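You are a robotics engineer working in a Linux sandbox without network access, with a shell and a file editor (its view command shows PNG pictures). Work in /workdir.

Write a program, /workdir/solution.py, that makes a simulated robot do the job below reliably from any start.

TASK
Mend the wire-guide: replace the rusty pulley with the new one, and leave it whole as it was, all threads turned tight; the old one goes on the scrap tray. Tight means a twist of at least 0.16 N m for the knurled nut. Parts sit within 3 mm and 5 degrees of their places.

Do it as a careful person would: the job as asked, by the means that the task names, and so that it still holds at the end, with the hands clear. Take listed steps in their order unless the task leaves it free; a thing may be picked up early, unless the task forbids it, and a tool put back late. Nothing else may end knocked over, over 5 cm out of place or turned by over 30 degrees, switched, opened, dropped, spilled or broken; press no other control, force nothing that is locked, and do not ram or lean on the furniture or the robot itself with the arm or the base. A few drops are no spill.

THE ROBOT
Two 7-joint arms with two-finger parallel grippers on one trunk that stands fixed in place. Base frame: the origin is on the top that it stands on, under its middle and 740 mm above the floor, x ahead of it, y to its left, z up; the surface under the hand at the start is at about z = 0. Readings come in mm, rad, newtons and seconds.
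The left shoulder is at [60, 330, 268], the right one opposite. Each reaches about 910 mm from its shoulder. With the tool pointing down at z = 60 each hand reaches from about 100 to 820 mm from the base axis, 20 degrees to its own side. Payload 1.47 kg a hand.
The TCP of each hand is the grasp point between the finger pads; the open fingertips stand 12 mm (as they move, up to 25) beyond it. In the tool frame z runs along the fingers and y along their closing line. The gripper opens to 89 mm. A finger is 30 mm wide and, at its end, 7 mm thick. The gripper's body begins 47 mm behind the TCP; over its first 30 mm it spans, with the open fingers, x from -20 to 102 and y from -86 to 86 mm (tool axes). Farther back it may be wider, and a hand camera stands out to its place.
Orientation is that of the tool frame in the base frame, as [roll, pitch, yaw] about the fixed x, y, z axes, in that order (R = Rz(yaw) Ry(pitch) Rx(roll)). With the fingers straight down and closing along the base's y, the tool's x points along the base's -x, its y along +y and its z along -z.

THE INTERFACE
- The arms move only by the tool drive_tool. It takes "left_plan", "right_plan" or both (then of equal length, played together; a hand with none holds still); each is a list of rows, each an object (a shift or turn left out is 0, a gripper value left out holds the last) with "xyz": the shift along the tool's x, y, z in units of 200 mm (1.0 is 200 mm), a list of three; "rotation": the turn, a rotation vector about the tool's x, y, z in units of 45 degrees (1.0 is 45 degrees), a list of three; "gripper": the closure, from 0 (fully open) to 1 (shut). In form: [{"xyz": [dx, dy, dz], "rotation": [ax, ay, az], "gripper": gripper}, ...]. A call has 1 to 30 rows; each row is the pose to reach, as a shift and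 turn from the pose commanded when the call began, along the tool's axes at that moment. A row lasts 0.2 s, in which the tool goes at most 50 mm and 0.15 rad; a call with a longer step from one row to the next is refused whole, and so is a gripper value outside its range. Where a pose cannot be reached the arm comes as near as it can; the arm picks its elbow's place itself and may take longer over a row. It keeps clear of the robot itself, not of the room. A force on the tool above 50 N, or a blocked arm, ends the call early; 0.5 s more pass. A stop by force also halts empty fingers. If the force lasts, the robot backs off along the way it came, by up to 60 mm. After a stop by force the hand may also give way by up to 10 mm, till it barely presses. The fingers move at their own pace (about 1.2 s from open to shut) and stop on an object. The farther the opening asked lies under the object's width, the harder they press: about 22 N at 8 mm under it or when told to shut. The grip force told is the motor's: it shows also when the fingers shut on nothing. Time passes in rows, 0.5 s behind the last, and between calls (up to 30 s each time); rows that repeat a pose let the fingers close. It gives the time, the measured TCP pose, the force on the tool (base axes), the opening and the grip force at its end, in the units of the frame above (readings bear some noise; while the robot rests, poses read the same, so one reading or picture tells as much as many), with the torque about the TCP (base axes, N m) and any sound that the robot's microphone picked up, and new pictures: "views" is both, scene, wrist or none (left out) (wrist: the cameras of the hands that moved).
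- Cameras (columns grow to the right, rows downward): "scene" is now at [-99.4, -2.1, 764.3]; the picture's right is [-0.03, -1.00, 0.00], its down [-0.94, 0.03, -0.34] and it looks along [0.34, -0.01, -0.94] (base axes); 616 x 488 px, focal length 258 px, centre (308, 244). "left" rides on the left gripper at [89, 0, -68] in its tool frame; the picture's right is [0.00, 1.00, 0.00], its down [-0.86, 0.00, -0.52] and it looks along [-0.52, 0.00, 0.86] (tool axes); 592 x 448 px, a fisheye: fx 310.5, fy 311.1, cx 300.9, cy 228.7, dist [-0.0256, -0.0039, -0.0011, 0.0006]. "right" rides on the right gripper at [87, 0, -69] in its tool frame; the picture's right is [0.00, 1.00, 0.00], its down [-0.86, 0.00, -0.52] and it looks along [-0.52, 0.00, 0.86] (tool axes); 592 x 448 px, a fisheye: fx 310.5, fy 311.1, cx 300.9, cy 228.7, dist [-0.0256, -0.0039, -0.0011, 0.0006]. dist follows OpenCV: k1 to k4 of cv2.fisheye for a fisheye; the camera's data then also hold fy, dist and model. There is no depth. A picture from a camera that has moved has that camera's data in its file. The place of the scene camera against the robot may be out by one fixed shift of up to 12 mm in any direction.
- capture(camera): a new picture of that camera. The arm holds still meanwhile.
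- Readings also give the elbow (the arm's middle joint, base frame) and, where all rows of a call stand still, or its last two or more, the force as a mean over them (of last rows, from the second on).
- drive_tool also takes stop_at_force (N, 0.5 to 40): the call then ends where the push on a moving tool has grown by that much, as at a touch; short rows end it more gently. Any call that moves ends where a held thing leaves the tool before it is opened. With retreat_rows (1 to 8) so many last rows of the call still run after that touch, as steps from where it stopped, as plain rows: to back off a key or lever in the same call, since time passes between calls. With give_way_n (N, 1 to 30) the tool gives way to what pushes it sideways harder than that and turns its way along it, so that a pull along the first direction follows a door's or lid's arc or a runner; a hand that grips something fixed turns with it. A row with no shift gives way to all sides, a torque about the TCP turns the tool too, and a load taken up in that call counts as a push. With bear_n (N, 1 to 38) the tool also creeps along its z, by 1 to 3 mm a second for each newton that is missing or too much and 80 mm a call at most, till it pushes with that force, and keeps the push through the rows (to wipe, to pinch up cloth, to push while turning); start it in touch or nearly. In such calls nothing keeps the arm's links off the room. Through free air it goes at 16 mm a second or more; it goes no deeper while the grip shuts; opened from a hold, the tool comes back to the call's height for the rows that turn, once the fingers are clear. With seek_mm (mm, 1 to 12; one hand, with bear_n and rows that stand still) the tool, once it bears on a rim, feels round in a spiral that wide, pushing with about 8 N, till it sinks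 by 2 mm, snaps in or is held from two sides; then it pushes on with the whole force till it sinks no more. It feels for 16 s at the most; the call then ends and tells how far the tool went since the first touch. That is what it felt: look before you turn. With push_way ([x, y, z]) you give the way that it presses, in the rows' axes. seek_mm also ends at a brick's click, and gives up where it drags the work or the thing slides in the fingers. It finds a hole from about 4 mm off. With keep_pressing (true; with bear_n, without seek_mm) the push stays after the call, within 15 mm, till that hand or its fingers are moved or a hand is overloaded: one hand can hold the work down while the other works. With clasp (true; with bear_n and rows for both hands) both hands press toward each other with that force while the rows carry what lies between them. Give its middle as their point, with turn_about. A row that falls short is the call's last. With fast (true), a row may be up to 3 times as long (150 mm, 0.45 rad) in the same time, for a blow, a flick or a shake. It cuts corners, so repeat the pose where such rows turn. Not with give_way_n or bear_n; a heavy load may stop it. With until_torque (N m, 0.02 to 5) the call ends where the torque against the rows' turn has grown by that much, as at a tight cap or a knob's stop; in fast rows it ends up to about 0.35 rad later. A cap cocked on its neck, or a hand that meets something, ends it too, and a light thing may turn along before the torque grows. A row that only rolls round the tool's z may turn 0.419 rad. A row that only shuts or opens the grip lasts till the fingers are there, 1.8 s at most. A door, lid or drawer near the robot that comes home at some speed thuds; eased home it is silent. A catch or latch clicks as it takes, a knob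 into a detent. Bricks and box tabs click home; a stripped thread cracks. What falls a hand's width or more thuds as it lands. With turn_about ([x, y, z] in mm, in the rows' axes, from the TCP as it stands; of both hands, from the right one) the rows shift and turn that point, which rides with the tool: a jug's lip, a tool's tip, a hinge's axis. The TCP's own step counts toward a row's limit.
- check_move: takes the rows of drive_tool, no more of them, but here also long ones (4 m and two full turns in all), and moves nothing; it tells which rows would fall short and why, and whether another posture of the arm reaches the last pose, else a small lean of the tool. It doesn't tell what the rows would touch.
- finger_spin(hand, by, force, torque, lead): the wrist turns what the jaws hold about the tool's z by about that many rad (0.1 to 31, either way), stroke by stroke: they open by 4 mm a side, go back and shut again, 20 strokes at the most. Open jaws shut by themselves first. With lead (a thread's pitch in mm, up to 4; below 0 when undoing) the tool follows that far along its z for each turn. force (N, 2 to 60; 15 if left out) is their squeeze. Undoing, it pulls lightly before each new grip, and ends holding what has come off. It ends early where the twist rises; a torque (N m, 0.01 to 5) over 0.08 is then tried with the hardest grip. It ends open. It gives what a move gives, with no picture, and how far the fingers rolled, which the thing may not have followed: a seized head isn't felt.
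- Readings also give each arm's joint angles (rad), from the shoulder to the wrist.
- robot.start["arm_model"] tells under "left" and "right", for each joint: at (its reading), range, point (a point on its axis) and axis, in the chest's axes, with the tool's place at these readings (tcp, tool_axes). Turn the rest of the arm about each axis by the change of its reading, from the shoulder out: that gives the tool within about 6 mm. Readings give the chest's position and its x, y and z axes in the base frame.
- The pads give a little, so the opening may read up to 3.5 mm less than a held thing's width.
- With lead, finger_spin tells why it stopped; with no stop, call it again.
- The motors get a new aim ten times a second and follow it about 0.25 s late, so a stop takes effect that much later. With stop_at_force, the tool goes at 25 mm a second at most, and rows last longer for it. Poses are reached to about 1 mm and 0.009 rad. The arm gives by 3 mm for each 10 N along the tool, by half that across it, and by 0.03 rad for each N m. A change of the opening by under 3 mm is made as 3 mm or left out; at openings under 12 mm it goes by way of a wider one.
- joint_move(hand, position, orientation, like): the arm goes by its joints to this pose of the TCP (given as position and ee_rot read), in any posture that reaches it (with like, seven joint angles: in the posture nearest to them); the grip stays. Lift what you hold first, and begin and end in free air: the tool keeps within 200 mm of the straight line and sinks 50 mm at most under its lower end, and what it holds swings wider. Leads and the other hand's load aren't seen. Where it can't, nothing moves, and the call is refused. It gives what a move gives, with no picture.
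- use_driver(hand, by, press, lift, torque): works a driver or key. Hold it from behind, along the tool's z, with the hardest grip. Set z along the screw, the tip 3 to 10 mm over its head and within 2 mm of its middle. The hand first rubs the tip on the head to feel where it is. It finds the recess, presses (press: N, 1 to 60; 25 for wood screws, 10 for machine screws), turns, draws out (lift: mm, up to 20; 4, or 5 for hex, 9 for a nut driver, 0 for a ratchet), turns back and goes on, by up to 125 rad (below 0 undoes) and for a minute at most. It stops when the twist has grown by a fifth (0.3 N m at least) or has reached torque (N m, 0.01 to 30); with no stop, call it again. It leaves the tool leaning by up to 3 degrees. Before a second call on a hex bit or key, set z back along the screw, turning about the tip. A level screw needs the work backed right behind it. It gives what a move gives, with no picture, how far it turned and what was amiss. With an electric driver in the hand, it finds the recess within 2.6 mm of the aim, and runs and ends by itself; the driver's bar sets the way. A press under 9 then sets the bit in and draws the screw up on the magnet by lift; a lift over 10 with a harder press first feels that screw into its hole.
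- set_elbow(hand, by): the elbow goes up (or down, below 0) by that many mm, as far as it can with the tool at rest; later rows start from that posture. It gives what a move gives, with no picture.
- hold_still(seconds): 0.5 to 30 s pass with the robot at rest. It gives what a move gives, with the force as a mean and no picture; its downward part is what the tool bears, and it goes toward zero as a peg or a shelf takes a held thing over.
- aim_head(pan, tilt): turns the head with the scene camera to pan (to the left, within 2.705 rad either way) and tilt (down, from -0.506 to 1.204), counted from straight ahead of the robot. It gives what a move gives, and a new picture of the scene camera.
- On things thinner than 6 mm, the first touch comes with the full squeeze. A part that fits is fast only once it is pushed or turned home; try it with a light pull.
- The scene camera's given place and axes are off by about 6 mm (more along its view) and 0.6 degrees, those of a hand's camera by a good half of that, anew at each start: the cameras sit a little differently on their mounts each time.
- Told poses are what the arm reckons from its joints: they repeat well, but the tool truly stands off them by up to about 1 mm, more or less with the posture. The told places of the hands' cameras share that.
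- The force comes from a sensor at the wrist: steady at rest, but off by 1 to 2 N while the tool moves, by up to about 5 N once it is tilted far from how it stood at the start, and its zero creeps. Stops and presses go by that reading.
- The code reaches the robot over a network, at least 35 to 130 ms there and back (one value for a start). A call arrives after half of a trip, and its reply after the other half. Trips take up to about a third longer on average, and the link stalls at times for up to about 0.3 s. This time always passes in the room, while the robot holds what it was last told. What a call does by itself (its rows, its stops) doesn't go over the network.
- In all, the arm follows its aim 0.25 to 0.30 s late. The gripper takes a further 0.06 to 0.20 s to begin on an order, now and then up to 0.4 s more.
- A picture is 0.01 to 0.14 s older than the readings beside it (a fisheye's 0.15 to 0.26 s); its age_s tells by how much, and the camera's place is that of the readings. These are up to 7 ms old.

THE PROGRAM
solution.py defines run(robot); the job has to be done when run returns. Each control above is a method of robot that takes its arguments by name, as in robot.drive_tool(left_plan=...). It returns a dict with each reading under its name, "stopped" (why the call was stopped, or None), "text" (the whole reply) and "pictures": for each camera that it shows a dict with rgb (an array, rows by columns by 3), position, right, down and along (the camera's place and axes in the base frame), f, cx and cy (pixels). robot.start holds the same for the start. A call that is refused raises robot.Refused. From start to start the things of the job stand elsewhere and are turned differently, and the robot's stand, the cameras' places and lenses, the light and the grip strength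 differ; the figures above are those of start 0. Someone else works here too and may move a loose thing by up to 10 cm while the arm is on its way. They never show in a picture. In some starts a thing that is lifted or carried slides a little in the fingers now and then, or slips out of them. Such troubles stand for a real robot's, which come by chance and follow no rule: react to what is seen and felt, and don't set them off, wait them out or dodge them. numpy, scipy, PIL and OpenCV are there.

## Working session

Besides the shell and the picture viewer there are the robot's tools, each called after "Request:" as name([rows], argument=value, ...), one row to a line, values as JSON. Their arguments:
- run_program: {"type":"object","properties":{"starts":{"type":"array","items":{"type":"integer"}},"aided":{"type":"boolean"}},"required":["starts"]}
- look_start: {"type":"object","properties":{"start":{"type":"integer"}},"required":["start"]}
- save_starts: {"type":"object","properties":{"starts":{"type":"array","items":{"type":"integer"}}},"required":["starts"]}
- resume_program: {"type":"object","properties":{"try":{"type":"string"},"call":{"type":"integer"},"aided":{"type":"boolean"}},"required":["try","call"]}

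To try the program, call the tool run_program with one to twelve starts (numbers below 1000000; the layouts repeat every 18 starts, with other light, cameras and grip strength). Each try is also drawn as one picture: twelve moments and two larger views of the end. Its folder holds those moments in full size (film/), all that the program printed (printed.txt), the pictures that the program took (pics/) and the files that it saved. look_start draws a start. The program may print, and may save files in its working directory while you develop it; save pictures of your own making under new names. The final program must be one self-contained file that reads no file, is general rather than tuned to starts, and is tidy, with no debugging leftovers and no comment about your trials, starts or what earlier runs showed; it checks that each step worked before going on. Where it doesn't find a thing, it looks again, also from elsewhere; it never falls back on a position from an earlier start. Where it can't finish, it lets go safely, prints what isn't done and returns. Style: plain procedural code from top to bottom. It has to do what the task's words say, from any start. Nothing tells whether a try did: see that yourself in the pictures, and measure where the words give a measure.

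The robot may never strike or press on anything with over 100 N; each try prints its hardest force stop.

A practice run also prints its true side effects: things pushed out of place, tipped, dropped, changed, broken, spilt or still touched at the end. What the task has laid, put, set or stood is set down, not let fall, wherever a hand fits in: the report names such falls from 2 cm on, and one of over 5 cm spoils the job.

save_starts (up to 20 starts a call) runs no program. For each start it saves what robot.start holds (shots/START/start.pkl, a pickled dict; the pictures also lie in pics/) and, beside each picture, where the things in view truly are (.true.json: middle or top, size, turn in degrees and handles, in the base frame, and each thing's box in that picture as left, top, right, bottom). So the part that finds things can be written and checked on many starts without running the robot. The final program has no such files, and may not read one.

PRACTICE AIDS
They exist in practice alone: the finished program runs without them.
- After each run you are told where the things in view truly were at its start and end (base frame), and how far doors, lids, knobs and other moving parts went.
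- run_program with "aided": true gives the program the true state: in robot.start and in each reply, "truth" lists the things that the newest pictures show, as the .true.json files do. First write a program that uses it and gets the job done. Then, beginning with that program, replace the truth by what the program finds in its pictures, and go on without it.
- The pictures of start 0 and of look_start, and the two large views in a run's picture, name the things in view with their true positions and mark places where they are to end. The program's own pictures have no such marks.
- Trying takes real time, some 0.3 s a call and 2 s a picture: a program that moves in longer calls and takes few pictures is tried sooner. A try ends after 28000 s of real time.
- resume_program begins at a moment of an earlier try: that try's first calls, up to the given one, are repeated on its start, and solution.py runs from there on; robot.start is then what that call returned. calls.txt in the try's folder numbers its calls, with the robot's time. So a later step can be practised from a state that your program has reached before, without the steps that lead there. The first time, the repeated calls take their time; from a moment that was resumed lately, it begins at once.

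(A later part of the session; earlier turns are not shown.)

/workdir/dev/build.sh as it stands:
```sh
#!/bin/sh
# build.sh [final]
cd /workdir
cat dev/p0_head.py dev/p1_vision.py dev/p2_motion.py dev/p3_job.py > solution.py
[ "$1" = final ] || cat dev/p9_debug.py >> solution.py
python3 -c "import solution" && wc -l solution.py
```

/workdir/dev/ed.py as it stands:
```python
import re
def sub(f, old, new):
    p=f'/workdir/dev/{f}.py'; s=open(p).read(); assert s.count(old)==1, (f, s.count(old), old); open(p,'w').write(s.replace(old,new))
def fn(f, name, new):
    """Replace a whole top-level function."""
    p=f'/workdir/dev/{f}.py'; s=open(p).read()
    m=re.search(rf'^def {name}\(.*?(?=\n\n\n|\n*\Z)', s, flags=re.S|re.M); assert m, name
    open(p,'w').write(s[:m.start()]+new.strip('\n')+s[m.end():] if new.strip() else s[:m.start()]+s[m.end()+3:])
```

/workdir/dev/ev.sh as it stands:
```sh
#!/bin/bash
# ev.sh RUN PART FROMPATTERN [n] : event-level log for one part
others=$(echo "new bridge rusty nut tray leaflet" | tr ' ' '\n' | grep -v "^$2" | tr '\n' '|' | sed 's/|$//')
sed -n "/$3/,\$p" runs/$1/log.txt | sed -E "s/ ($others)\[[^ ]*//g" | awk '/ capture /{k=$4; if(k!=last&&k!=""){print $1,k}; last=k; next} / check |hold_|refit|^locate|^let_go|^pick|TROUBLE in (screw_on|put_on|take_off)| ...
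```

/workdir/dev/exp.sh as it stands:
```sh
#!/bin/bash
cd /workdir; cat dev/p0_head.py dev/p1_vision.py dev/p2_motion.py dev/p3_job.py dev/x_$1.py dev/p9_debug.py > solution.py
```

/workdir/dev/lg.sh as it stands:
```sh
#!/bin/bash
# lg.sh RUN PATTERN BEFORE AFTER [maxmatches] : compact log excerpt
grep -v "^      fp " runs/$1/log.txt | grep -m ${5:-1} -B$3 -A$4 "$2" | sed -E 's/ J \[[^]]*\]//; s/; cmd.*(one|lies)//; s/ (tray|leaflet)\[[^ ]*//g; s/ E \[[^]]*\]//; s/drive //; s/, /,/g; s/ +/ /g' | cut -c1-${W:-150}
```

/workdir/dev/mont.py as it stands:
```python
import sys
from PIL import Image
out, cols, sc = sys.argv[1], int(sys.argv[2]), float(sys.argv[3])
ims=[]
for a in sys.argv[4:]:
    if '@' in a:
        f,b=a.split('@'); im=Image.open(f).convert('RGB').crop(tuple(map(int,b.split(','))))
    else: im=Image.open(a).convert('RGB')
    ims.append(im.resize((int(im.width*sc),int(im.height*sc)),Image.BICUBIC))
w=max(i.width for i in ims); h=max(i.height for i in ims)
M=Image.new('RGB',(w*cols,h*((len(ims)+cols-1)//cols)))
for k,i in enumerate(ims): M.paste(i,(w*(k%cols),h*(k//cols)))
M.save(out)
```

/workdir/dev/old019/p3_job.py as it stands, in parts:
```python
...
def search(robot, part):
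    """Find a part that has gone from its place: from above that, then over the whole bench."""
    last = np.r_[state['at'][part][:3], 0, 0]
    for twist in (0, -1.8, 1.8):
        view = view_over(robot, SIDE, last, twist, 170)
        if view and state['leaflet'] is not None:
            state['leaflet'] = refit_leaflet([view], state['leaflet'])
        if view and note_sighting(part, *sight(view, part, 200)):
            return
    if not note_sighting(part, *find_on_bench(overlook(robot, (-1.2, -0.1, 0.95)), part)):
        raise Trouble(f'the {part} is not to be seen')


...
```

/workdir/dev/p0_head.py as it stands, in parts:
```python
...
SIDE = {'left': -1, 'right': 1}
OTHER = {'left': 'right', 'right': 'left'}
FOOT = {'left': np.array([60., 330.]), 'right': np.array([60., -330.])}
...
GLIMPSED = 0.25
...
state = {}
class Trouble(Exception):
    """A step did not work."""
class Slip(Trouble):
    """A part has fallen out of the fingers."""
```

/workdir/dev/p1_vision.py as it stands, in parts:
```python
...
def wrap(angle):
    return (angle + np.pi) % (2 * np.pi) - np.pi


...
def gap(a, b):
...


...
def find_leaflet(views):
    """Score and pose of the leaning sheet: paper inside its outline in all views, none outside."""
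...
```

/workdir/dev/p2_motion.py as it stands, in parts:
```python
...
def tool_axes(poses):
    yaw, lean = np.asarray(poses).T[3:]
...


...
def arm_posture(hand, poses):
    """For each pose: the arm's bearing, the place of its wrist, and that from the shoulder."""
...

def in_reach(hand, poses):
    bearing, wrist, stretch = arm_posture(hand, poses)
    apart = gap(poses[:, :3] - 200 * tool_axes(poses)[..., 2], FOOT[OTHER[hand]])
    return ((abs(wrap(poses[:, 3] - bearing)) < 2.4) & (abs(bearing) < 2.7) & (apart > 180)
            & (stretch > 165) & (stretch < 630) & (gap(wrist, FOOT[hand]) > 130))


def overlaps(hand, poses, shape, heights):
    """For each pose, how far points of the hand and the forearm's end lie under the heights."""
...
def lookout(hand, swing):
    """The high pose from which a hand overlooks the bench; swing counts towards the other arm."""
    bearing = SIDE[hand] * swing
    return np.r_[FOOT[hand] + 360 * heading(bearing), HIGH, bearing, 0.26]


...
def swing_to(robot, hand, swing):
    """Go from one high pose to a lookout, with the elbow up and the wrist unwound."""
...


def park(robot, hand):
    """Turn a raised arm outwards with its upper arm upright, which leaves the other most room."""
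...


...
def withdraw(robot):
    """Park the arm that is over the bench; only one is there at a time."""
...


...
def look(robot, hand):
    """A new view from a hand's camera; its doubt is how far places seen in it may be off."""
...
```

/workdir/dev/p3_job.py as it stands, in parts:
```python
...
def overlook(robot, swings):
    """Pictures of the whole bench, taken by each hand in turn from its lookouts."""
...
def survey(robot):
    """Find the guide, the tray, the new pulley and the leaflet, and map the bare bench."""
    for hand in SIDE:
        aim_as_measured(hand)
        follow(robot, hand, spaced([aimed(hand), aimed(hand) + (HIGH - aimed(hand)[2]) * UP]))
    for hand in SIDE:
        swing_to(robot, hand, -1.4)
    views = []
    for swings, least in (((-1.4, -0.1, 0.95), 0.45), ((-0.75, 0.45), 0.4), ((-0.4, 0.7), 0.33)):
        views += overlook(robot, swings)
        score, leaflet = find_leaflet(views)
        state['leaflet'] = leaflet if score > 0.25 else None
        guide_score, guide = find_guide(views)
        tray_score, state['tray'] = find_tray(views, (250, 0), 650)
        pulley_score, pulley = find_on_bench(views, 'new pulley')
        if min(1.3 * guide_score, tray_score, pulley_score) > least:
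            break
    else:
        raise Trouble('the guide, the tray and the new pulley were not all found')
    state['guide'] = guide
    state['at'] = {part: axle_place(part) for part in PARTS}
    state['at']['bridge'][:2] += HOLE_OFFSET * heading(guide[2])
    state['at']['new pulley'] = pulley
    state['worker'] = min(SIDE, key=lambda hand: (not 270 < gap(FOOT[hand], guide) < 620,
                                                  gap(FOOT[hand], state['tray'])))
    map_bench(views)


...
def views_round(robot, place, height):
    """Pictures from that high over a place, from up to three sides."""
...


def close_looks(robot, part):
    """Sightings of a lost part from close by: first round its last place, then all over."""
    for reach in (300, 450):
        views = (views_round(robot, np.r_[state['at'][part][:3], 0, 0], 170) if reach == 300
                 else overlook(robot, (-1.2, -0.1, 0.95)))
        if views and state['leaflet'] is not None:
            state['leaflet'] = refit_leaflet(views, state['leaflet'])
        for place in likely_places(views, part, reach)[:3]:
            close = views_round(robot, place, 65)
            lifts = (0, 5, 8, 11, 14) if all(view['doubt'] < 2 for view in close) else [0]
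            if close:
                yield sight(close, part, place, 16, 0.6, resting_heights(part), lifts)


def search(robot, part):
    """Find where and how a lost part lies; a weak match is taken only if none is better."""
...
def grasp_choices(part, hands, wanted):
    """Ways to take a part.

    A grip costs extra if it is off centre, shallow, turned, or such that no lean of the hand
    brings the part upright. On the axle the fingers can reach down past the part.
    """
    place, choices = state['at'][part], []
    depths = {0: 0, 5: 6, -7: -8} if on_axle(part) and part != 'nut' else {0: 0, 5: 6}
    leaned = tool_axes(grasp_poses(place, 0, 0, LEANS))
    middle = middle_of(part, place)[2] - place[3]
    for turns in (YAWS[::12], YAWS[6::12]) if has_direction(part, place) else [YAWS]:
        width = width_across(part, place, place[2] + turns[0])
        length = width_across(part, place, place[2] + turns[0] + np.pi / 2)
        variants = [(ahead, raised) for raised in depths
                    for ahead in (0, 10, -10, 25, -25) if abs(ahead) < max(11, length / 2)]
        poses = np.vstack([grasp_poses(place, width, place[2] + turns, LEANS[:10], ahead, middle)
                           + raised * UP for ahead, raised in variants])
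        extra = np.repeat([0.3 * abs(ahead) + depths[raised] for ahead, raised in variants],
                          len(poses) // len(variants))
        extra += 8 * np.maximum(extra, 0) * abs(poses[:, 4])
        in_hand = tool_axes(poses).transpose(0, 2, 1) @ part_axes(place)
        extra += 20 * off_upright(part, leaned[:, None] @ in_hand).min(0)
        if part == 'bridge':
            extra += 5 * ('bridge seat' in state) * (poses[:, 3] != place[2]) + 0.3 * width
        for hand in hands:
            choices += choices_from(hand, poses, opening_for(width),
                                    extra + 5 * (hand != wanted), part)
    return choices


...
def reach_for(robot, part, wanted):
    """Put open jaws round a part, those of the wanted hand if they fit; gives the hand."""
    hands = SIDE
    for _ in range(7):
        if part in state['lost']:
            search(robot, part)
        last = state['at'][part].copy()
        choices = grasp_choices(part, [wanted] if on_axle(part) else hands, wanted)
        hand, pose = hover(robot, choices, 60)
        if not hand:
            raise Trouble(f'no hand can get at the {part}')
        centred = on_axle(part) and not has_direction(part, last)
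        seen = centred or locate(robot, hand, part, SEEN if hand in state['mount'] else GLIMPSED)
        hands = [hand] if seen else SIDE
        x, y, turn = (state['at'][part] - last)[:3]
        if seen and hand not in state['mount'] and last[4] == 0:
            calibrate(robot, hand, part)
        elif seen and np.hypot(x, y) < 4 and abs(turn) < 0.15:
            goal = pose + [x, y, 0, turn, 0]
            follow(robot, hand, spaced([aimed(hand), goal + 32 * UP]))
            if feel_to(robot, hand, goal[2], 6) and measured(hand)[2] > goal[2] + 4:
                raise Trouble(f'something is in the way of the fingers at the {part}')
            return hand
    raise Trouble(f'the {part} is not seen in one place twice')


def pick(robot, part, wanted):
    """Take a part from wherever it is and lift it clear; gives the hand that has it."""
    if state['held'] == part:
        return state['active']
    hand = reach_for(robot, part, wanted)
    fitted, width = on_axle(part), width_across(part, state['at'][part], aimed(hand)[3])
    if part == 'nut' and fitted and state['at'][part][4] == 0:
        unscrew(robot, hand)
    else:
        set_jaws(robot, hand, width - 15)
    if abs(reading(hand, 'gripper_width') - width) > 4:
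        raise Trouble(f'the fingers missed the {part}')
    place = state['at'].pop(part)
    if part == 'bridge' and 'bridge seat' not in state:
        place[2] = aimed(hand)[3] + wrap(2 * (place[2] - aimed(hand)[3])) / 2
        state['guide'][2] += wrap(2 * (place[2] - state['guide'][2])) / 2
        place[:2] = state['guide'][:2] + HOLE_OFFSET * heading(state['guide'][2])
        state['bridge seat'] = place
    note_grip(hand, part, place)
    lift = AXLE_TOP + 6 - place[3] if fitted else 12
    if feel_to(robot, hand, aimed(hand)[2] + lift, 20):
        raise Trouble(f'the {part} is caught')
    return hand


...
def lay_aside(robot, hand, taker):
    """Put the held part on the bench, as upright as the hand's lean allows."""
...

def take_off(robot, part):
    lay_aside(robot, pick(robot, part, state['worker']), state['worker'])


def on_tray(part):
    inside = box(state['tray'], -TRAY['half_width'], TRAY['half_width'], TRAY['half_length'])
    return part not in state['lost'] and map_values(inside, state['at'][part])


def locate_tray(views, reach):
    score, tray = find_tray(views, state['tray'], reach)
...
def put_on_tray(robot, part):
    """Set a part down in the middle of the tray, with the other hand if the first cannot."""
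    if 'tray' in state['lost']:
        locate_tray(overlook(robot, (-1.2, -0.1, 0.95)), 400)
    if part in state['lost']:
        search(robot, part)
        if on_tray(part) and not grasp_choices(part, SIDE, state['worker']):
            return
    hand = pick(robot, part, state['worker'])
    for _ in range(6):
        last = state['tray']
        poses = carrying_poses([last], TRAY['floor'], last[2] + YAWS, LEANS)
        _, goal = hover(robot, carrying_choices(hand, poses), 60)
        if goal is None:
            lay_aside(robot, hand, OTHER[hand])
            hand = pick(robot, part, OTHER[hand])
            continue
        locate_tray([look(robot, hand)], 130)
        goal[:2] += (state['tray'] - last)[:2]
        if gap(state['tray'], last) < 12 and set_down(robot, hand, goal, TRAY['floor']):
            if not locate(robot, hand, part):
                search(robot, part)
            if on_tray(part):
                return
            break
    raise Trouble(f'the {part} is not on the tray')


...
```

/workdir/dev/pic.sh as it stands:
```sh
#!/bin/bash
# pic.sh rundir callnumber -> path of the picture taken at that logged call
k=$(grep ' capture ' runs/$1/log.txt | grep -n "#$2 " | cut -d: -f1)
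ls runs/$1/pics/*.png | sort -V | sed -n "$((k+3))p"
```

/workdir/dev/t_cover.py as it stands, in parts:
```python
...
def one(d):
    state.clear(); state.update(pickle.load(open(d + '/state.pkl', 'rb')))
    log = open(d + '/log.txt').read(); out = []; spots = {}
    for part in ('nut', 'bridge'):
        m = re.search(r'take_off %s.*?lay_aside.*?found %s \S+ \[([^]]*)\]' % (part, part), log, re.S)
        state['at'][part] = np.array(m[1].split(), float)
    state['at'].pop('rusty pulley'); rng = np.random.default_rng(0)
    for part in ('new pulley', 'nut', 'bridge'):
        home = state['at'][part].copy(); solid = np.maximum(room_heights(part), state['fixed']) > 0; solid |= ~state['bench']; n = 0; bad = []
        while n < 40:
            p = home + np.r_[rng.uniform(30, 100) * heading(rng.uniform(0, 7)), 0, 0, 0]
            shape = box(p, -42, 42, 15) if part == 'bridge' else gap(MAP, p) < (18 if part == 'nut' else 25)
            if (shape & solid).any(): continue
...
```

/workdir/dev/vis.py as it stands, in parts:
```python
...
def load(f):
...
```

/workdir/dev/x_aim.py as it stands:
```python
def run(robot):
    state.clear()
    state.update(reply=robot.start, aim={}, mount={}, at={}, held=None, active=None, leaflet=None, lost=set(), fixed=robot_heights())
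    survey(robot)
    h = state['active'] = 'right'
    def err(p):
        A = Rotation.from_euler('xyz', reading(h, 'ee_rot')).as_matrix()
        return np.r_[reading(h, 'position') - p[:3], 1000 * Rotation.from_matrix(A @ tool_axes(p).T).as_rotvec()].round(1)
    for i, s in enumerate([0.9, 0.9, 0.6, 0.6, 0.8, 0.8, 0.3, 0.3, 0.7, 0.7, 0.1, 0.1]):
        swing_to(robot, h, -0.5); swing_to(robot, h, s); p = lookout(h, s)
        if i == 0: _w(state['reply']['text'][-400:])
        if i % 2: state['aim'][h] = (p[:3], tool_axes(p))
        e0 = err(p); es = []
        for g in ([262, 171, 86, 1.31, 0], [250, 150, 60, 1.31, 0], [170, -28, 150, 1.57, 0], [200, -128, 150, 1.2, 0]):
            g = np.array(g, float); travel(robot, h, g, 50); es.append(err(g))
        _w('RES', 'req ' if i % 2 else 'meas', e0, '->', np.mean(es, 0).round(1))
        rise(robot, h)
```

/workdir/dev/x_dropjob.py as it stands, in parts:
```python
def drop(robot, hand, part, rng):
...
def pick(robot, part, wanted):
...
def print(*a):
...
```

Request:
run_program(starts=[300,301,302,303,304,305,307,309], aided=true)

```text
start 300: the program ran to its end; ended at 1109 s after 1034 calls; force stops 0; side effects: none; picture: runs/030_start300/film.png
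truly, at the start (base frame, mm): new pulley middle [162.0, 360.0, 7.0], turned -85.0 degrees; pulley bridge middle [170.0, 144.0, 77.0], turned -90.0 degrees; knurled nut middle [170.0, 170.0, 92.0], turned -90.0 degrees; rusty pulley middle [170.0, 170.0, 65.0], turned -90.0 degrees; scrap tray middle [158.0, -142.0, 14.0], turned 21.0 degrees; leaflet middle [468.0, 165.0, 133.0], turned -93.0 degrees; clamp strap middle [420.0, -270.0, 6.0], turned -93.0 degrees; leaflet middle [751.0, -230.0, 133.0], turned 90.0 degrees
truly, at the end (base frame, mm): 
Could not put the new pulley on: the new pulley slipped out of the fingers
Could not put the bridge back: the bridge slipped out of the fingers
The wire-guide is mended; the nut was turned to 0.29 N m.
calls 1034 t 1108.9 cpu 120 elbow 281.0 fmax 4

start 301: the program ran to its end; ended at 1295 s after 1162 calls; force stops 0; side effects: none; picture: runs/030_start301/film.png
truly, at the start (base frame, mm): new pulley middle [199.0, 379.0, 7.0], turned 108.0 degrees; pulley bridge middle [170.0, 144.0, 77.0], turned -90.0 degrees; knurled nut middle [170.0, 170.0, 92.0], turned -90.0 degrees; rusty pulley middle [170.0, 170.0, 65.0], turned -90.0 degrees; scrap tray middle [145.0, -88.0, 14.0], turned -64.0 degrees; leaflet middle [499.0, 110.0, 133.0], turned -88.0 degrees; clamp strap middle [420.0, -270.0, 6.0], turned -93.0 degrees; guide wheel carton middle [545.0, 600.0, 25.0], turned -82.0 degrees
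truly, at the end (base frame, mm): pulley spacer middle [170.0, 170.0, 52.0], turned -91.0 degrees; new pulley middle [170.0, 170.0, 65.0], turned 117.0 degrees; pulley bridge middle [314.0, 21.0, 5.0], turned 90.0 degrees; knurled nut middle [339.0, 38.0, 10.0], turned -94.0 degrees; rusty pulley middle [146.0, -86.0, 11.0], turned 177.0 degrees; scrap tray middle [145.0, -88.0, 14.0], turned -64.0 degrees; leaflet middle [499.0, 110.0, 133.0], turned -88.0 degrees
Could not put the bridge back: something is in the way of the fingers at the bridge
Could not put the bridge back: something is in the way of the fingers at the bridge
Could not put the bridge back: something is in the way of the fingers at the bridge
Could not put the bridge back: something is in the way of the fingers at the bridge
Could not put the bridge back: something is in the way of the fingers at the bridge
Could not put the bridge back: something is in the way of the fingers at the bridge
Not done: put the bridge back; screw the nut on tight
calls 1162 t 1294.6 cpu 313 elbow 248.1 fmax 4

start 302: the program ran to its end; ended at 792 s after 644 calls; force stops 0; side effects: none; picture: runs/030_start302/film.png
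truly, at the start (base frame, mm): new pulley middle [83.0, 69.0, 7.0], turned 48.0 degrees; pulley bridge middle [170.0, -156.0, 77.0], turned -90.0 degrees; knurled nut middle [170.0, -130.0, 92.0], turned -90.0 degrees; rusty pulley middle [170.0, -130.0, 65.0], turned -90.0 degrees; scrap tray middle [119.0, -497.0, 14.0], turned 11.0 degrees; leaflet middle [458.0, -216.0, 133.0], turned -94.0 degrees; clamp strap middle [420.0, -570.0, 6.0], turned -93.0 degrees
truly, at the end (base frame, mm): new pulley middle [170.0, -130.0, 65.0], turned -63.0 degrees; pulley bridge middle [170.0, -156.0, 77.0], turned 90.0 degrees; knurled nut middle [170.0, -130.0, 92.0], turned 59.0 degrees; rusty pulley middle [120.0, -497.0, 11.0], turned 96.0 degrees; scrap tray middle [119.0, -497.0, 14.0], turned 11.0 degrees; leaflet middle [458.0, -216.0, 133.0], turned -94.0 degrees
The wire-guide is mended; the nut was turned to 0.25 N m.
calls 644 t 791.8 cpu 75 elbow 454.0 fmax 4

start 303: the program ran to its end; ended at 2411 s after 1926 calls; force stops 0; side effects: none; picture: runs/030_start303/film.png
truly, at the start (base frame, mm): new pulley middle [92.0, 49.0, 7.0], turned 70.0 degrees; pulley bridge middle [170.0, 44.0, 77.0], turned -90.0 degrees; knurled nut middle [170.0, 70.0, 92.0], turned -90.0 degrees; rusty pulley middle [170.0, 70.0, 65.0], turned -90.0 degrees; scrap tray middle [69.0, -159.0, 14.0], turned -163.0 degrees; leaflet middle [382.0, 69.0, 133.0], turned -103.0 degrees; clamp strap middle [420.0, -370.0, 6.0], turned -93.0 degrees; guide wheel carton middle [545.0, 500.0, 25.0], turned -82.0 degrees
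truly, at the end (base frame, mm): new pulley middle [170.0, 70.0, 65.0], turned 104.0 degrees; pulley bridge middle [298.0, 30.0, 34.0], turned -169.0 degrees; knurled nut middle [330.0, -235.0, 10.0], turned 33.0 degrees; rusty pulley middle [68.0, -161.0, 11.0], turned -129.0 degrees; scrap tray middle [69.0, -159.0, 14.0], turned -163.0 degrees; leaflet middle [395.0, 67.0, 133.0], turned -101.0 degrees
Could not put the bridge back: no hand can get at the bridge
Could not put the bridge back: no hand can get at the bridge
Could not put the bridge back: no hand can get at the bridge
Could not put the bridge back: the bridge is not to be seen
Could not put the bridge back: the bridge is not to be seen
Could not put the bridge back: the bridge is not to be seen
Not done: put the bridge back; screw the nut on tight
calls 1926 t 2410.8 cpu 660 elbow 226.1 fmax 3

start 304: the program ran to its end; ended at 1303 s after 1288 calls; force stops 0; side effects: none; picture: runs/030_start304/film.png
truly, at the start (base frame, mm): new pulley middle [-3.0, 221.0, 7.0], turned 5.0 degrees; pulley bridge middle [170.0, 44.0, 77.0], turned -90.0 degrees; knurled nut middle [170.0, 70.0, 92.0], turned -90.0 degrees; rusty pulley middle [170.0, 70.0, 65.0], turned -90.0 degrees; scrap tray middle [151.0, -183.0, 14.0], turned -46.0 degrees; leaflet middle [490.0, -15.0, 133.0], turned -88.0 degrees; guide wheel carton middle [545.0, 500.0, 25.0], turned -82.0 degrees
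truly, at the end (base frame, mm): pulley spacer middle [170.0, 70.0, 52.0], turned -90.0 degrees; new pulley middle [170.0, 70.0, 65.0], turned 53.0 degrees; pulley bridge middle [170.0, 44.0, 77.0], turned -90.0 degrees; knurled nut middle [170.0, 70.0, 92.0], turned 4.0 degrees; rusty pulley middle [152.0, -181.0, 11.0], turned 100.0 degrees; scrap tray middle [151.0, -183.0, 14.0], turned -46.0 degrees; leaflet middle [492.0, -15.0, 133.0], turned -89.0 degrees
Could not put the rusty pulley on the tray: the rusty pulley slipped out of the fingers
Could not screw the nut on tight: the nut slipped out of the fingers
The wire-guide is mended; the nut was turned to 0.26 N m.
calls 1288 t 1302.6 cpu 161 elbow 375.1 fmax 8

start 305: the program ran to its end; ended at 1683 s after 1815 calls; force stops 0; side effects: wh worn was dropped, not set down; picture: runs/030_start305/film.png
truly, at the start (base frame, mm): new pulley middle [90.0, 210.0, 7.0], turned 129.0 degrees; pulley bridge middle [170.0, -56.0, 77.0], turned -90.0 degrees; knurled nut middle [170.0, -30.0, 92.0], turned -90.0 degrees; rusty pulley middle [170.0, -30.0, 65.0], turned -90.0 degrees; scrap tray middle [223.0, -367.0, 14.0], turned -27.0 degrees; leaflet middle [394.0, -31.0, 133.0], turned -75.0 degrees; clamp strap middle [420.0, -470.0, 6.0], turned -93.0 degrees
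truly, at the end (base frame, mm): pulley spacer middle [170.0, -30.0, 52.0], turned -90.0 degrees; new pulley middle [90.0, 210.0, 7.0], turned 129.0 degrees; pulley bridge middle [112.0, 81.0, 5.0], turned -30.0 degrees; knurled nut middle [169.0, 143.0, 12.0], turned -120.0 degrees; rusty pulley middle [315.0, -74.0, 7.0], turned -106.0 degrees; scrap tray middle [223.0, -367.0, 14.0], turned -27.0 degrees; leaflet middle [471.0, -9.0, 133.0], turned -75.0 degrees
Could not take the nut off: the right arm did not get where it was sent
Could not put the part aside: the right arm did not get where it was sent
Could not take the bridge off: no hand can get at the bridge
Could not take the bridge off: no hand can get at the bridge
Could not take the bridge off: no hand can get at the bridge
Could not take the bridge off: no hand can get at the bridge
Could not put the rusty pulley on the tray: no hand can get at the rusty pulley
Could not put the rusty pulley on the tray: the fingers missed the rusty pulley
Could not put the rusty pulley on the tray: the fingers missed the rusty pulley
Could not put the rusty pulley on the tray: no hand can get at the rusty pulley
Could not put the rusty pulley on the tray: the fingers missed the rusty pulley
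Could not put the rusty pulley on the tray: no hand can get at the rusty pulley
Not done: put the rusty pulley on the tray; put the new pulley on; put the bridge back; screw the nut on tight
calls 1815 t 1682.6 cpu 184 elbow 264.0 fmax 8

start 307: the program ran to its end; ended at 1625 s after 2168 calls; force stops 0; side effects: wh worn on the floor; wh worn was dropped, not set down; picture: runs/030_start307/film.png
truly, at the start (base frame, mm): new pulley middle [459.0, -135.0, 7.0], turned -164.0 degrees; pulley bridge middle [380.0, 6.0, 77.0], turned 90.0 degrees; knurled nut middle [380.0, -20.0, 92.0], turned 90.0 degrees; rusty pulley middle [380.0, -20.0, 65.0], turned 90.0 degrees; scrap tray middle [399.0, 328.0, 14.0], turned -130.0 degrees; leaflet middle [203.0, -9.0, 133.0], turned 93.0 degrees
truly, at the end (base frame, mm): 
Could not put the rusty pulley on the tray: the rusty pulley is not to be seen
Could not put the rusty pulley on the tray: the rusty pulley is not to be seen
Could not put the rusty pulley on the tray: the rusty pulley is not to be seen
Could not put the rusty pulley on the tray: the rusty pulley is not to be seen
Could not put the rusty pulley on the tray: the rusty pulley is not to be seen
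Could not put the rusty pulley on the tray: the rusty pulley is not to be seen
Not done: put the rusty pulley on the tray; put the new pulley on; put the bridge back; screw the nut on tight
calls 2168 t 1625.3 cpu 222 elbow 485.9 fmax 3

start 309: the program ran to its end; ended at 942 s after 697 calls; force stops 0; side effects: none; picture: runs/030_start309/film.png
truly, at the start (base frame, mm): new pulley middle [59.0, 136.0, 7.0], turned -135.0 degrees; pulley bridge middle [170.0, 144.0, 77.0], turned -90.0 degrees; knurled nut middle [170.0, 170.0, 92.0], turned -90.0 degrees; rusty pulley middle [170.0, 170.0, 65.0], turned -90.0 degrees; scrap tray middle [301.0, -88.0, 14.0], turned -49.0 degrees; leaflet middle [376.0, 244.0, 133.0], turned -88.0 degrees
truly, at the end (base frame, mm): new pulley middle [170.0, 170.0, 65.0], turned -164.0 degrees; pulley bridge middle [170.0, 144.0, 77.0], turned -90.0 degrees; knurled nut middle [170.0, 170.0, 92.0], turned 130.0 degrees; rusty pulley middle [301.0, -87.0, 11.0], turned -85.0 degrees; scrap tray middle [301.0, -88.0, 14.0], turned -49.0 degrees; leaflet middle [389.0, 245.0, 133.0], turned -87.0 degrees
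The wire-guide is mended; the nut was turned to 0.26 N m.
calls 697 t 942.4 cpu 85 elbow 299.0 fmax 5
```

```bash
cd /workdir; W=140 dev/ev.sh 030_start301 bridge "^put_on bridge" 16; grep -E "found nut|sight nut" runs/030_start301/log.txt | tail -2; echo 305; grep -oE "^  #[0-9]+ |leaflet\[[^ ]*" runs/030_start305/log.txt | awk '/#/{n=$1;next} $1!=l && $1 !~ /\[7/{print n,$1; l=$1}' | head -12 | tr '\n' ' '; echo; grep -E "refit|survey" runs/030_start305/log.txt | sed -E 's/ +/ /g' | cut -c1-130 | head -9; W=190 dev/lg.sh 030_start305 "lay_aside the right arm did not" 2 0 2
```

```text
put_on bridge
 found bridge 0.77 [314.14 21.17 1.57 0. 0. ]
 #833 879.0 r 4 stop6 [313.8,21.5,43.7] [-0.003,1.574] w 34.1 0.1 J [ 0.8 0.1 -0. -0.6] E [ 131 -242 543] TOUCH
TROUBLE in pick something is in the way of the fingers at the bridge
put_on bridge
search bridge
 sight bridge 3 0.78 [313.18 19.84 -1.56 0. 0. ]
 found bridge 0.80 [314.18 21.24 1.57 0. 0. ]
 #897 958.8 r 4 stop6 [314.8,21.2,43.8] [0.0,1.573] w 34.1 0.0 J [ 0.9 0. -0. -0.6] E [ 128 -239 543] TOUCH
TROUBLE in pick something is in the way of the fingers at the bridge
put_on bridge
search bridge
#904 bridge[314,21,5]90/180
 sight bridge 3 0.78 [313.29 20.26 -1.56 0. 0. ]
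 found bridge 0.79 [314.09 21.06 1.57 0. 0. ]
 #961 1036.7 r 4 stop6 [314.8,21.6,43.5] [-0.005,1.574] w 34.1 0.2 J [ 1.1 -0.1 0.1 -0.7] E [ 119 -232 543] TOUCH
    found nut 0.66 [363.13 109.78   0.     0.     3.14]
    found nut 0.27 [324.57 113.22   0.07   0.     0.  ]
305
#15 leaflet[394,-31,133]-75/0 #453 leaflet[471,-9,133]-75/0 
survey
 refit_leaflet [307. -25. 0.17] -> [293.68 -27.22 0.26]
 survey right [166.23 -27.9 -1.42] [ 229. -366. 2.7] [293.68 -27.22 0.26] [ 91.59 210. 0. 0. 0. ]
 refit_leaflet [293.68 -27.22 0.26] -> [292.23 -27.6 0.25]
 refit_leaflet [292.23 -27.6 0.25] -> [292.23 -27.6 0.25]
 refit_leaflet [292.23 -27.6 0.25] -> [292.23 -27.6 0.25]
 refit_leaflet [292.23 -27.6 0.25] -> [292.23 -27.6 0.25]
 refit_leaflet [292.23 -27.6 0.25] -> [292.23 -27.6 0.25]
 refit_leaflet [292.23 -27.6 0.25] -> [292.23 -27.6 0.25]
 #437 341.9 r 16 [173.3,164.7,61.5] [-0.262,0.461] F [0.2,-0.4,-0.2] M 0.02 w 28.0 27.7 
 #438 345.7 r 16 [189.4,129.8,65.7] [-1.115,1.936] F [1.3,0.1,0.5] M 0.16 w 28.0 27.7 the arm was blocked the right wrist leant on something,up to 36 N= stops so far=1
TROUBLE in lay_aside the right arm did not get where it was sent
--
lay_aside right right
 #442 350.7 r 6 [187.0,125.5,93.5] [-1.199,2.087] F [0.9,0.2,0.6] M 0.12 w 28.0 28.3 the arm was blocked the right wrist leant on something,up to 33 N= stops so far=2
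TROUBLE in lay_aside the right arm did not get where it was sent
```

```bash
cd /workdir && for s in 303 304 309; do echo "$s: $(grep -oE "^  #[0-9]+ |leaflet\[[^ ]*|test drop|\[-1\.[0-9]+, [-0-9.]+\] F" runs/030_start$s/log.txt | awk '/#/{n=$1;next} /test/{if(p!="d")print n,"drop"; p="d"; next} /F$/{if(p!="s")print n,"steep"; p="s"; next} $1!=l && $1 !~ /\[7/{print n,$1; l=$1; p=""}' | head -12 | tr '\n' ' ')"; done; grep -E "#43[78] |#442 " runs/030_start305/log.txt | grep -oE "J \[.*E \[[^]]*\]"; ls runs/030_start305/film | head -14 | tr '\n' ' '; python3 - <<'EOF'
import pickle,glob
s=pickle.load(open(glob.glob('shots/*/start.pkl')[0],'rb')); m=s['arm_model']['right']
import numpy as np
for k,v in m.items():
    if isinstance(v,list) and isinstance(v[0],dict):
        for j in v: print({a:np.round(b,2).tolist() for a,b in j.items() if a!='name'})
    else: print(k,str(v)[:200])
EOF
```

```text
303: #12 leaflet[382,69,133]-103/0 #119 drop #151 leaflet[384,69,133]-103/0 #263 steep #270 leaflet[387,68,133]-102/0 #307 drop #314 leaflet[390,68,133]-102/0 #476 drop #526 leaflet[393,67,133]-102/0 #564 drop #571 leaflet[395,67,133]-101/0 
304: #15 leaflet[490,-15,133]-88/0 #113 drop #700 steep #750 drop #757 leaflet[491,-14,133]-89/0 #986 leaflet[492,-15,133]-89/0 #1136 steep 
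309: #11 leaflet[376,244,133]-88/0 #99 drop #112 leaflet[377,244,133]-88/0 #170 steep #214 drop #221 leaflet[383,245,133]-87/0 #336 drop #390 leaflet[388,245,133]-87/0 #412 drop #470 leaflet[389,245,133]-87/0 
J [ 1.4  0.  -0.5  1.3] E [  85 -193  531]
J [-0.3  1.2 -3.   1.4] E [ 350 -370  319]
J [-0.3  1.1 -2.7  1. ] E [ 352 -360  316]
00_0s.png 01_54s.png 02_100s.png 03_167s.png 04_261s.png 05_402s.png 06_554s.png 07_723s.png 08_904s.png 09_1115s.png 10_1374s.png 11_1683s.png at [0.71558, 0.0466, 0.11711, 1.60186, -0.00471, 1.4933, -2.30698]
range [[-3.05433, 3.05433], [-2.02458, 2.05949], [-3.05433, 3.05433], [-0.05236, 3.15905], [-3.05433, 3.05433], [-1.65806, 3.10669], [-3.05433, 3.05433]]
point [[60.0, -330.0, 0.0], [60.0, -330.0, 0.0], [70.3, -321.0, 292.7], [105.6, -282.2, 290.3], [339.6, -25.4, 341.1], [339.6, -25.4, 341.1], [390.7, 30.9, 244.1]]
axis [[0.0, 0.0, 1.0], [-0.656, 0.7547, 0.0], [0.0352, 0.0306, 0.9989], [-0.7397, 0.673, 0.0054], [0.6706, 0.7378, -0.0772], [-0.7399, 0.6727, 0.0007], [-0.0004, 0.0007, -1.0]]
slides [False, False, False, False, False, False, False]
tcp [390.7, 31.0, 94.3]
tool_axes [[-1.0, 0.0017, 0.0004], [0.0017, 1.0, 0.0007], [-0.0004, 0.0007, -1.0]]
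```

```bash
cd /workdir && awk '/^put_on bridge/{c++} c>=2' runs/030_start303/log.txt | grep -E "sight|refit|TROUBLE in pick|found" | sed -E 's/ +/ /g' | cut -c1-100 | head -16; n=$(awk '/^put_on bridge/{c++} c>=2' runs/030_start303/log.txt | grep -B40 -m1 "sight bridge" | grep capture | tail -3 | grep -oE "#[0-9]+" | tr -d '#'); echo $n; python3 dev/mont.py /tmp/m.png 3 1.2 $(for k in $n; do echo $(dev/pic.sh 030_start303 $k)@130,80,470,380; done)
```

```text
 refit_leaflet [298.31 89.31 6.07] -> [301.24 88.68 6.08]
 sight bridge 3 0.45 [293.35 26.7 0.24 0. -1. ]
 sight bridge 3 0.11 [ 126.69 -119.54 -1.32 5. 0. ]
 sight bridge 3 0.00 None
 refit_leaflet [301.24 88.68 6.08] -> [301.24 88.68 6.08]
 sight bridge 3 0.47 [294. 27.27 0.24 0. -1. ]
TROUBLE in pick no hand can get at the bridge
 refit_leaflet [301.24 88.68 6.08] -> [301.24 88.68 6.07]
 sight bridge 3 0.30 [299.16 28.35 0.24 0. -1. ]
 sight bridge 3 0.21 [ 129.64 -169.13 -1.26 0. 1.08]
 refit_leaflet [301.24 88.68 6.07] -> [301.24 88.68 6.08]
 sight bridge 3 0.45 [292.46 26.51 0.24 0. -1. ]
 sight bridge 3 0.00 None
 found bridge 0.36 [298.46 30.11 0.14 0. -1. ]
 refit_leaflet [301.24 88.68 6.08] -> [301.24 88.68 6.08]
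 sight bridge 3 0.46 [293.73 27.08 0.24 0. -1. ]
594 599 612
```

View /tmp/m.png

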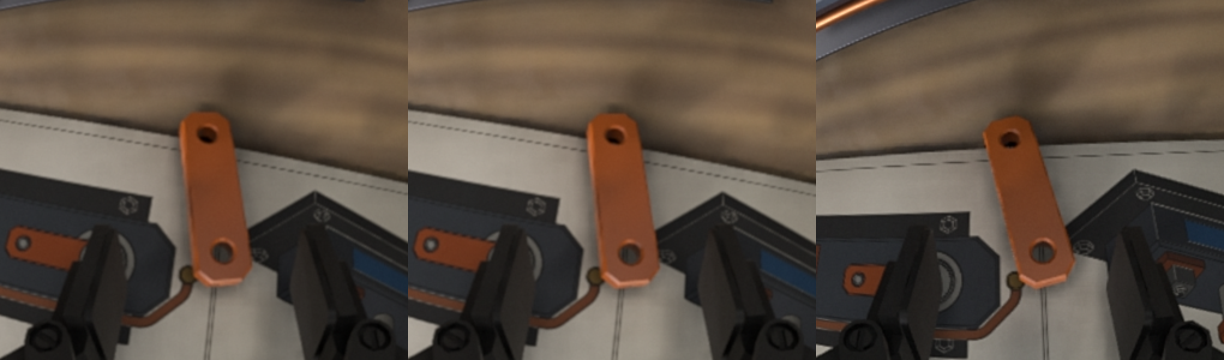

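```bash
cd /workdir && cat > /tmp/e.py <<'EOF'
import sys; sys.path.insert(0,'dev')
from ed import *
fn('p2_motion','in_reach','''def in_reach(hand, poses):
    """Which poses the arm takes well; a steep lean along its own line would flip its wrist."""
    bearing, wrist, stretch = arm_posture(hand, poses)
    turn, lean = abs(wrap(poses[:, 3] - bearing)), poses[:, 4].clip(0)
    apart = gap(poses[:, :3] - 200 * tool_axes(poses)[..., 2], FOOT[OTHER[hand]])
    return ((turn < 2.4) & ((lean < 0.65) | (turn > 1.2)) & (abs(bearing) < 2.7) & (apart > 180)
            & (stretch > 165 + 100 * lean) & (stretch < 630) & (gap(wrist, FOOT[hand]) > 130))
''')
fn('p3_job','take_off','''def take_off(robot, part):
    """Take a part off the axle, and see that it is left upright on the bench."""
    for _ in range(4):
        lay_aside(robot, pick(robot, part, state['worker']), state['worker'])
        if part in state['lost']:
            search(robot, part)
        if state['at'][part][4] == 0:
            return
    raise Trouble(f'the {part} does not stay upright on the bench')
''')
fn('p3_job','overlook','''def overlook(robot, swings=(-1.4, -0.1, 0.95), earlier=()):
    """Views of the whole bench by each hand in turn, which also tell where the leaflet stands."""
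    withdraw(robot)
    views = list(earlier)
    for hand in SIDE:
        for swing in swings:
            swing_to(robot, hand, swing)
            views.append(look(robot, hand))
        park(robot, hand)
    score, leaflet = find_leaflet(views)
    if score > GLIMPSED:
        state['leaflet'] = leaflet
    return views
''')
sub('p3_job',"""        views += overlook(robot, swings)
        score, leaflet = find_leaflet(views)
        state['leaflet'] = leaflet if score > 0.25 else None
""","""        views = overlook(robot, swings, views)
""")
sub('p3_job',"""        views = (views_round(robot, np.r_[state['at'][part][:3], 0, 0], 170) if reach == 300
                 else overlook(robot, (-1.2, -0.1, 0.95)))
""","""        last = np.r_[state['at'][part][:3], 0, 0]
        views = views_round(robot, last, 170) if reach == 300 else overlook(robot)
""")
sub('p3_job',"locate_tray(overlook(robot, (-1.2, -0.1, 0.95)), 400)","locate_tray(overlook(robot), 400)")
sub('p3_job',"""        if not hand:
            raise Trouble(f'no hand can get""","""        if not hand:
            overlook(robot)
            raise Trouble(f'no hand can get""")
sub('p3_job',"""    A grip costs extra if it is off centre, shallow, turned, or such that no lean of the hand
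    brings the part upright. On the axle the fingers can reach down past the part.
""","""    A grip costs extra if it is off centre, shallow, turned, like one that has just failed, or such
    that no lean of the hand brings the part upright. On the axle the fingers can reach down past
    the part.
""")
sub('p3_job',"""        if part == 'bridge':
            extra += 5 *""","""        for tried in state['tried']:
            extra += 8 * (gap(poses, tried) < 15) * (abs(np.sin(poses[:, 3] - tried[3])) < 0.6)
        if part == 'bridge':
            extra += 5 *""")
sub('p3_job',"""            goal = pose + [x, y, 0, turn, 0]
""","""            goal = pose + [x, y, 0, turn, 0]
            state['tried'].append(goal)
""")
sub('p3_job',"""    place = state['at'].pop(part)
""","""    place = state['at'].pop(part)
    state['tried'].clear()
""")
sub('p3_job',"lost=set(), fixed=","lost=set(), tried=[], fixed=")
EOF
python3 /tmp/e.py && dev/build.sh && awk 'length>100{print FILENAME": "FNR}' dev/p[0-3]*.py
python3 - <<'EOF'
s=open('/workdir/dev/x_dropjob.py').read()
s=s[:s.index('_plan = ')]+'''_rng = []; _n = [3]; _sits = sits_well
def sits_well(robot, hand):
    if not _rng: _rng.append(np.random.default_rng(int(abs(robot.start['pictures']['left']['rgb'].sum()))))
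    if state['held'] == 'nut' and _n[0]:
        _n[0] -= 1; drop(robot, hand, 'nut', _rng[0]); raise Slip('test drop')
    return _sits(robot, hand)
_print = print
def print(*a):
    if 'test drop' not in str(a): _print(*a)
'''
open('/workdir/dev/x_nutdrops.py','w').write(s)
EOF
dev/exp.sh nutdrops; python3 -c "import solution"
```

```text
1620 solution.py
```

Request:
run_program(starts=[305,307,308,309,320,321], aided=true)

```text
start 305: the program ran to its end; ended at 441 s after 305 calls; force stops 0; side effects: wh nut is still touched; picture: runs/031_start305/film.png
truly, at the start (base frame, mm): new pulley middle [90.0, 210.0, 7.0], turned 129.0 degrees; pulley bridge middle [170.0, -56.0, 77.0], turned -90.0 degrees; knurled nut middle [170.0, -30.0, 92.0], turned -90.0 degrees; rusty pulley middle [170.0, -30.0, 65.0], turned -90.0 degrees; scrap tray middle [223.0, -367.0, 14.0], turned -27.0 degrees; leaflet middle [394.0, -31.0, 133.0], turned -75.0 degrees; clamp strap middle [420.0, -470.0, 6.0], turned -93.0 degrees
truly, at the end (base frame, mm): pulley spacer middle [170.0, -30.0, 52.0], turned -90.0 degrees; new pulley middle [170.0, -30.0, 65.0], turned -157.0 degrees; pulley bridge middle [170.0, -56.0, 77.0], turned -90.0 degrees; knurled nut middle [170.0, -30.0, 121.0], turned 76.0 degrees; rusty pulley middle [227.0, -370.0, 11.0], turned 160.0 degrees; scrap tray middle [223.0, -367.0, 14.0], turned -27.0 degrees; leaflet middle [394.0, -31.0, 133.0], turned -75.0 degrees
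calls 305 t 440.9 cpu 16 elbow 477.9 fmax 7

start 307: the program ran to its end; ended at 383 s after 312 calls; force stops 0; side effects: wh nut is still touched; picture: runs/031_start307/film.png
truly, at the start (base frame, mm): new pulley middle [459.0, -135.0, 7.0], turned -164.0 degrees; pulley bridge middle [380.0, 6.0, 77.0], turned 90.0 degrees; knurled nut middle [380.0, -20.0, 92.0], turned 90.0 degrees; rusty pulley middle [380.0, -20.0, 65.0], turned 90.0 degrees; scrap tray middle [399.0, 328.0, 14.0], turned -130.0 degrees; leaflet middle [203.0, -9.0, 133.0], turned 93.0 degrees
truly, at the end (base frame, mm): pulley spacer middle [380.0, -20.0, 52.0], turned 90.0 degrees; new pulley middle [380.0, -20.0, 65.0], turned 166.0 degrees; pulley bridge middle [380.0, 6.0, 77.0], turned -91.0 degrees; knurled nut middle [379.0, -19.0, 108.0], turned -76.0 degrees; rusty pulley middle [397.0, 325.0, 11.0], turned 95.0 degrees; scrap tray middle [399.0, 328.0, 14.0], turned -130.0 degrees; leaflet middle [203.0, -9.0, 133.0], turned 93.0 degrees; guide wheel carton middle [5.0, -450.0, 25.0], turned 98.0 degrees
Could not take the bridge off: the bridge slipped out of the fingers
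calls 312 t 382.7 cpu 39 elbow 448.1 fmax 3

start 308: the program ran to its end; ended at 500 s after 483 calls; force stops 0; side effects: wh nut is still touched; picture: runs/031_start308/film.png
truly, at the start (base frame, mm): pulley spacer middle [120.0, 70.0, 52.0], turned -90.0 degrees; new pulley middle [197.0, 252.0, 7.0], turned 9.0 degrees; pulley bridge middle [120.0, 44.0, 77.0], turned -90.0 degrees; knurled nut middle [120.0, 70.0, 92.0], turned -90.0 degrees; rusty pulley middle [120.0, 70.0, 65.0], turned -90.0 degrees; scrap tray middle [177.0, -170.0, 14.0], turned 121.0 degrees; guide wheel carton middle [495.0, 500.0, 25.0], turned -82.0 degrees; leaflet middle [407.0, 115.0, 133.0], turned -99.0 degrees; leaflet middle [701.0, -330.0, 133.0], turned 90.0 degrees
truly, at the end (base frame, mm): new pulley middle [120.0, 70.0, 65.0], turned 86.0 degrees; pulley bridge middle [120.0, 44.0, 77.0], turned -90.0 degrees; knurled nut middle [120.0, 69.0, 121.0], turned 50.0 degrees; rusty pulley middle [179.0, -169.0, 11.0], turned -103.0 degrees; scrap tray middle [177.0, -170.0, 14.0], turned 121.0 degrees; leaflet middle [407.0, 115.0, 133.0], turned -99.0 degrees
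Could not put the rusty pulley on the tray: the rusty pulley slipped out of the fingers
calls 483 t 499.9 cpu 55 elbow 446.1 fmax 3

start 309: the program ran to its end; ended at 376 s after 324 calls; force stops 0; side effects: wh nut is still touched; picture: runs/031_start309/film.png
truly, at the start (base frame, mm): new pulley middle [59.0, 136.0, 7.0], turned -135.0 degrees; pulley bridge middle [170.0, 144.0, 77.0], turned -90.0 degrees; knurled nut middle [170.0, 170.0, 92.0], turned -90.0 degrees; rusty pulley middle [170.0, 170.0, 65.0], turned -90.0 degrees; scrap tray middle [301.0, -88.0, 14.0], turned -49.0 degrees; leaflet middle [376.0, 244.0, 133.0], turned -88.0 degrees
truly, at the end (base frame, mm): new pulley middle [170.0, 170.0, 65.0], turned 165.0 degrees; pulley bridge middle [170.0, 144.0, 77.0], turned -90.0 degrees; knurled nut middle [171.0, 170.0, 121.0], turned 33.0 degrees; rusty pulley middle [304.0, -89.0, 11.0], turned -53.0 degrees; scrap tray middle [301.0, -88.0, 14.0], turned -49.0 degrees; leaflet middle [376.0, 244.0, 133.0], turned -88.0 degrees
calls 324 t 375.7 cpu 11 elbow 513.9 fmax 5

start 320: the program ran to its end; ended at 551 s after 435 calls; force stops 0; side effects: wh nut is still touched; picture: runs/031_start320/film.png
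truly, at the start (base frame, mm): pulley spacer middle [170.0, -130.0, 52.0], turned -90.0 degrees; new pulley middle [83.0, 69.0, 7.0], turned 48.0 degrees; pulley bridge middle [170.0, -156.0, 77.0], turned -90.0 degrees; knurled nut middle [170.0, -130.0, 92.0], turned -90.0 degrees; rusty pulley middle [170.0, -130.0, 65.0], turned -90.0 degrees; scrap tray middle [119.0, -497.0, 14.0], turned 11.0 degrees; leaflet middle [459.0, -216.0, 133.0], turned -94.0 degrees; clamp strap middle [420.0, -570.0, 6.0], turned -93.0 degrees; leaflet middle [752.0, -530.0, 133.0], turned 90.0 degrees
truly, at the end (base frame, mm): pulley spacer middle [170.0, -130.0, 52.0], turned -90.0 degrees; new pulley middle [170.0, -130.0, 65.0], turned -29.0 degrees; pulley bridge middle [170.0, -156.0, 77.0], turned -90.0 degrees; knurled nut middle [170.0, -129.0, 121.0], turned 73.0 degrees; rusty pulley middle [119.0, -495.0, 11.0], turned -171.0 degrees; scrap tray middle [119.0, -497.0, 14.0], turned 11.0 degrees; leaflet middle [459.0, -216.0, 133.0], turned -94.0 degrees
calls 435 t 550.7 cpu 43 elbow 476.1 fmax 2

start 321: the program ran to its end; ended at 372 s after 292 calls; force stops 0; side effects: wh nut is still touched; picture: runs/031_start321/film.png
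truly, at the start (base frame, mm): new pulley middle [92.0, 49.0, 7.0], turned 70.0 degrees; pulley bridge middle [170.0, 44.0, 77.0], turned -90.0 degrees; knurled nut middle [170.0, 70.0, 92.0], turned -90.0 degrees; rusty pulley middle [170.0, 70.0, 65.0], turned -90.0 degrees; scrap tray middle [69.0, -159.0, 14.0], turned -163.0 degrees; leaflet middle [382.0, 69.0, 133.0], turned -103.0 degrees; clamp strap middle [420.0, -370.0, 6.0], turned -93.0 degrees; guide wheel carton middle [545.0, 500.0, 25.0], turned -82.0 degrees
truly, at the end (base frame, mm): new pulley middle [170.0, 70.0, 65.0], turned 11.0 degrees; pulley bridge middle [170.0, 44.0, 77.0], turned -90.0 degrees; knurled nut middle [170.0, 70.0, 121.0], turned -28.0 degrees; rusty pulley middle [69.0, -158.0, 11.0], turned -93.0 degrees; scrap tray middle [69.0, -159.0, 14.0], turned -163.0 degrees; leaflet middle [382.0, 69.0, 133.0], turned -103.0 degrees
Could not put the bridge back: the bridge slipped out of the fingers
calls 292 t 371.8 cpu 39 elbow 436.1 fmax 2
```

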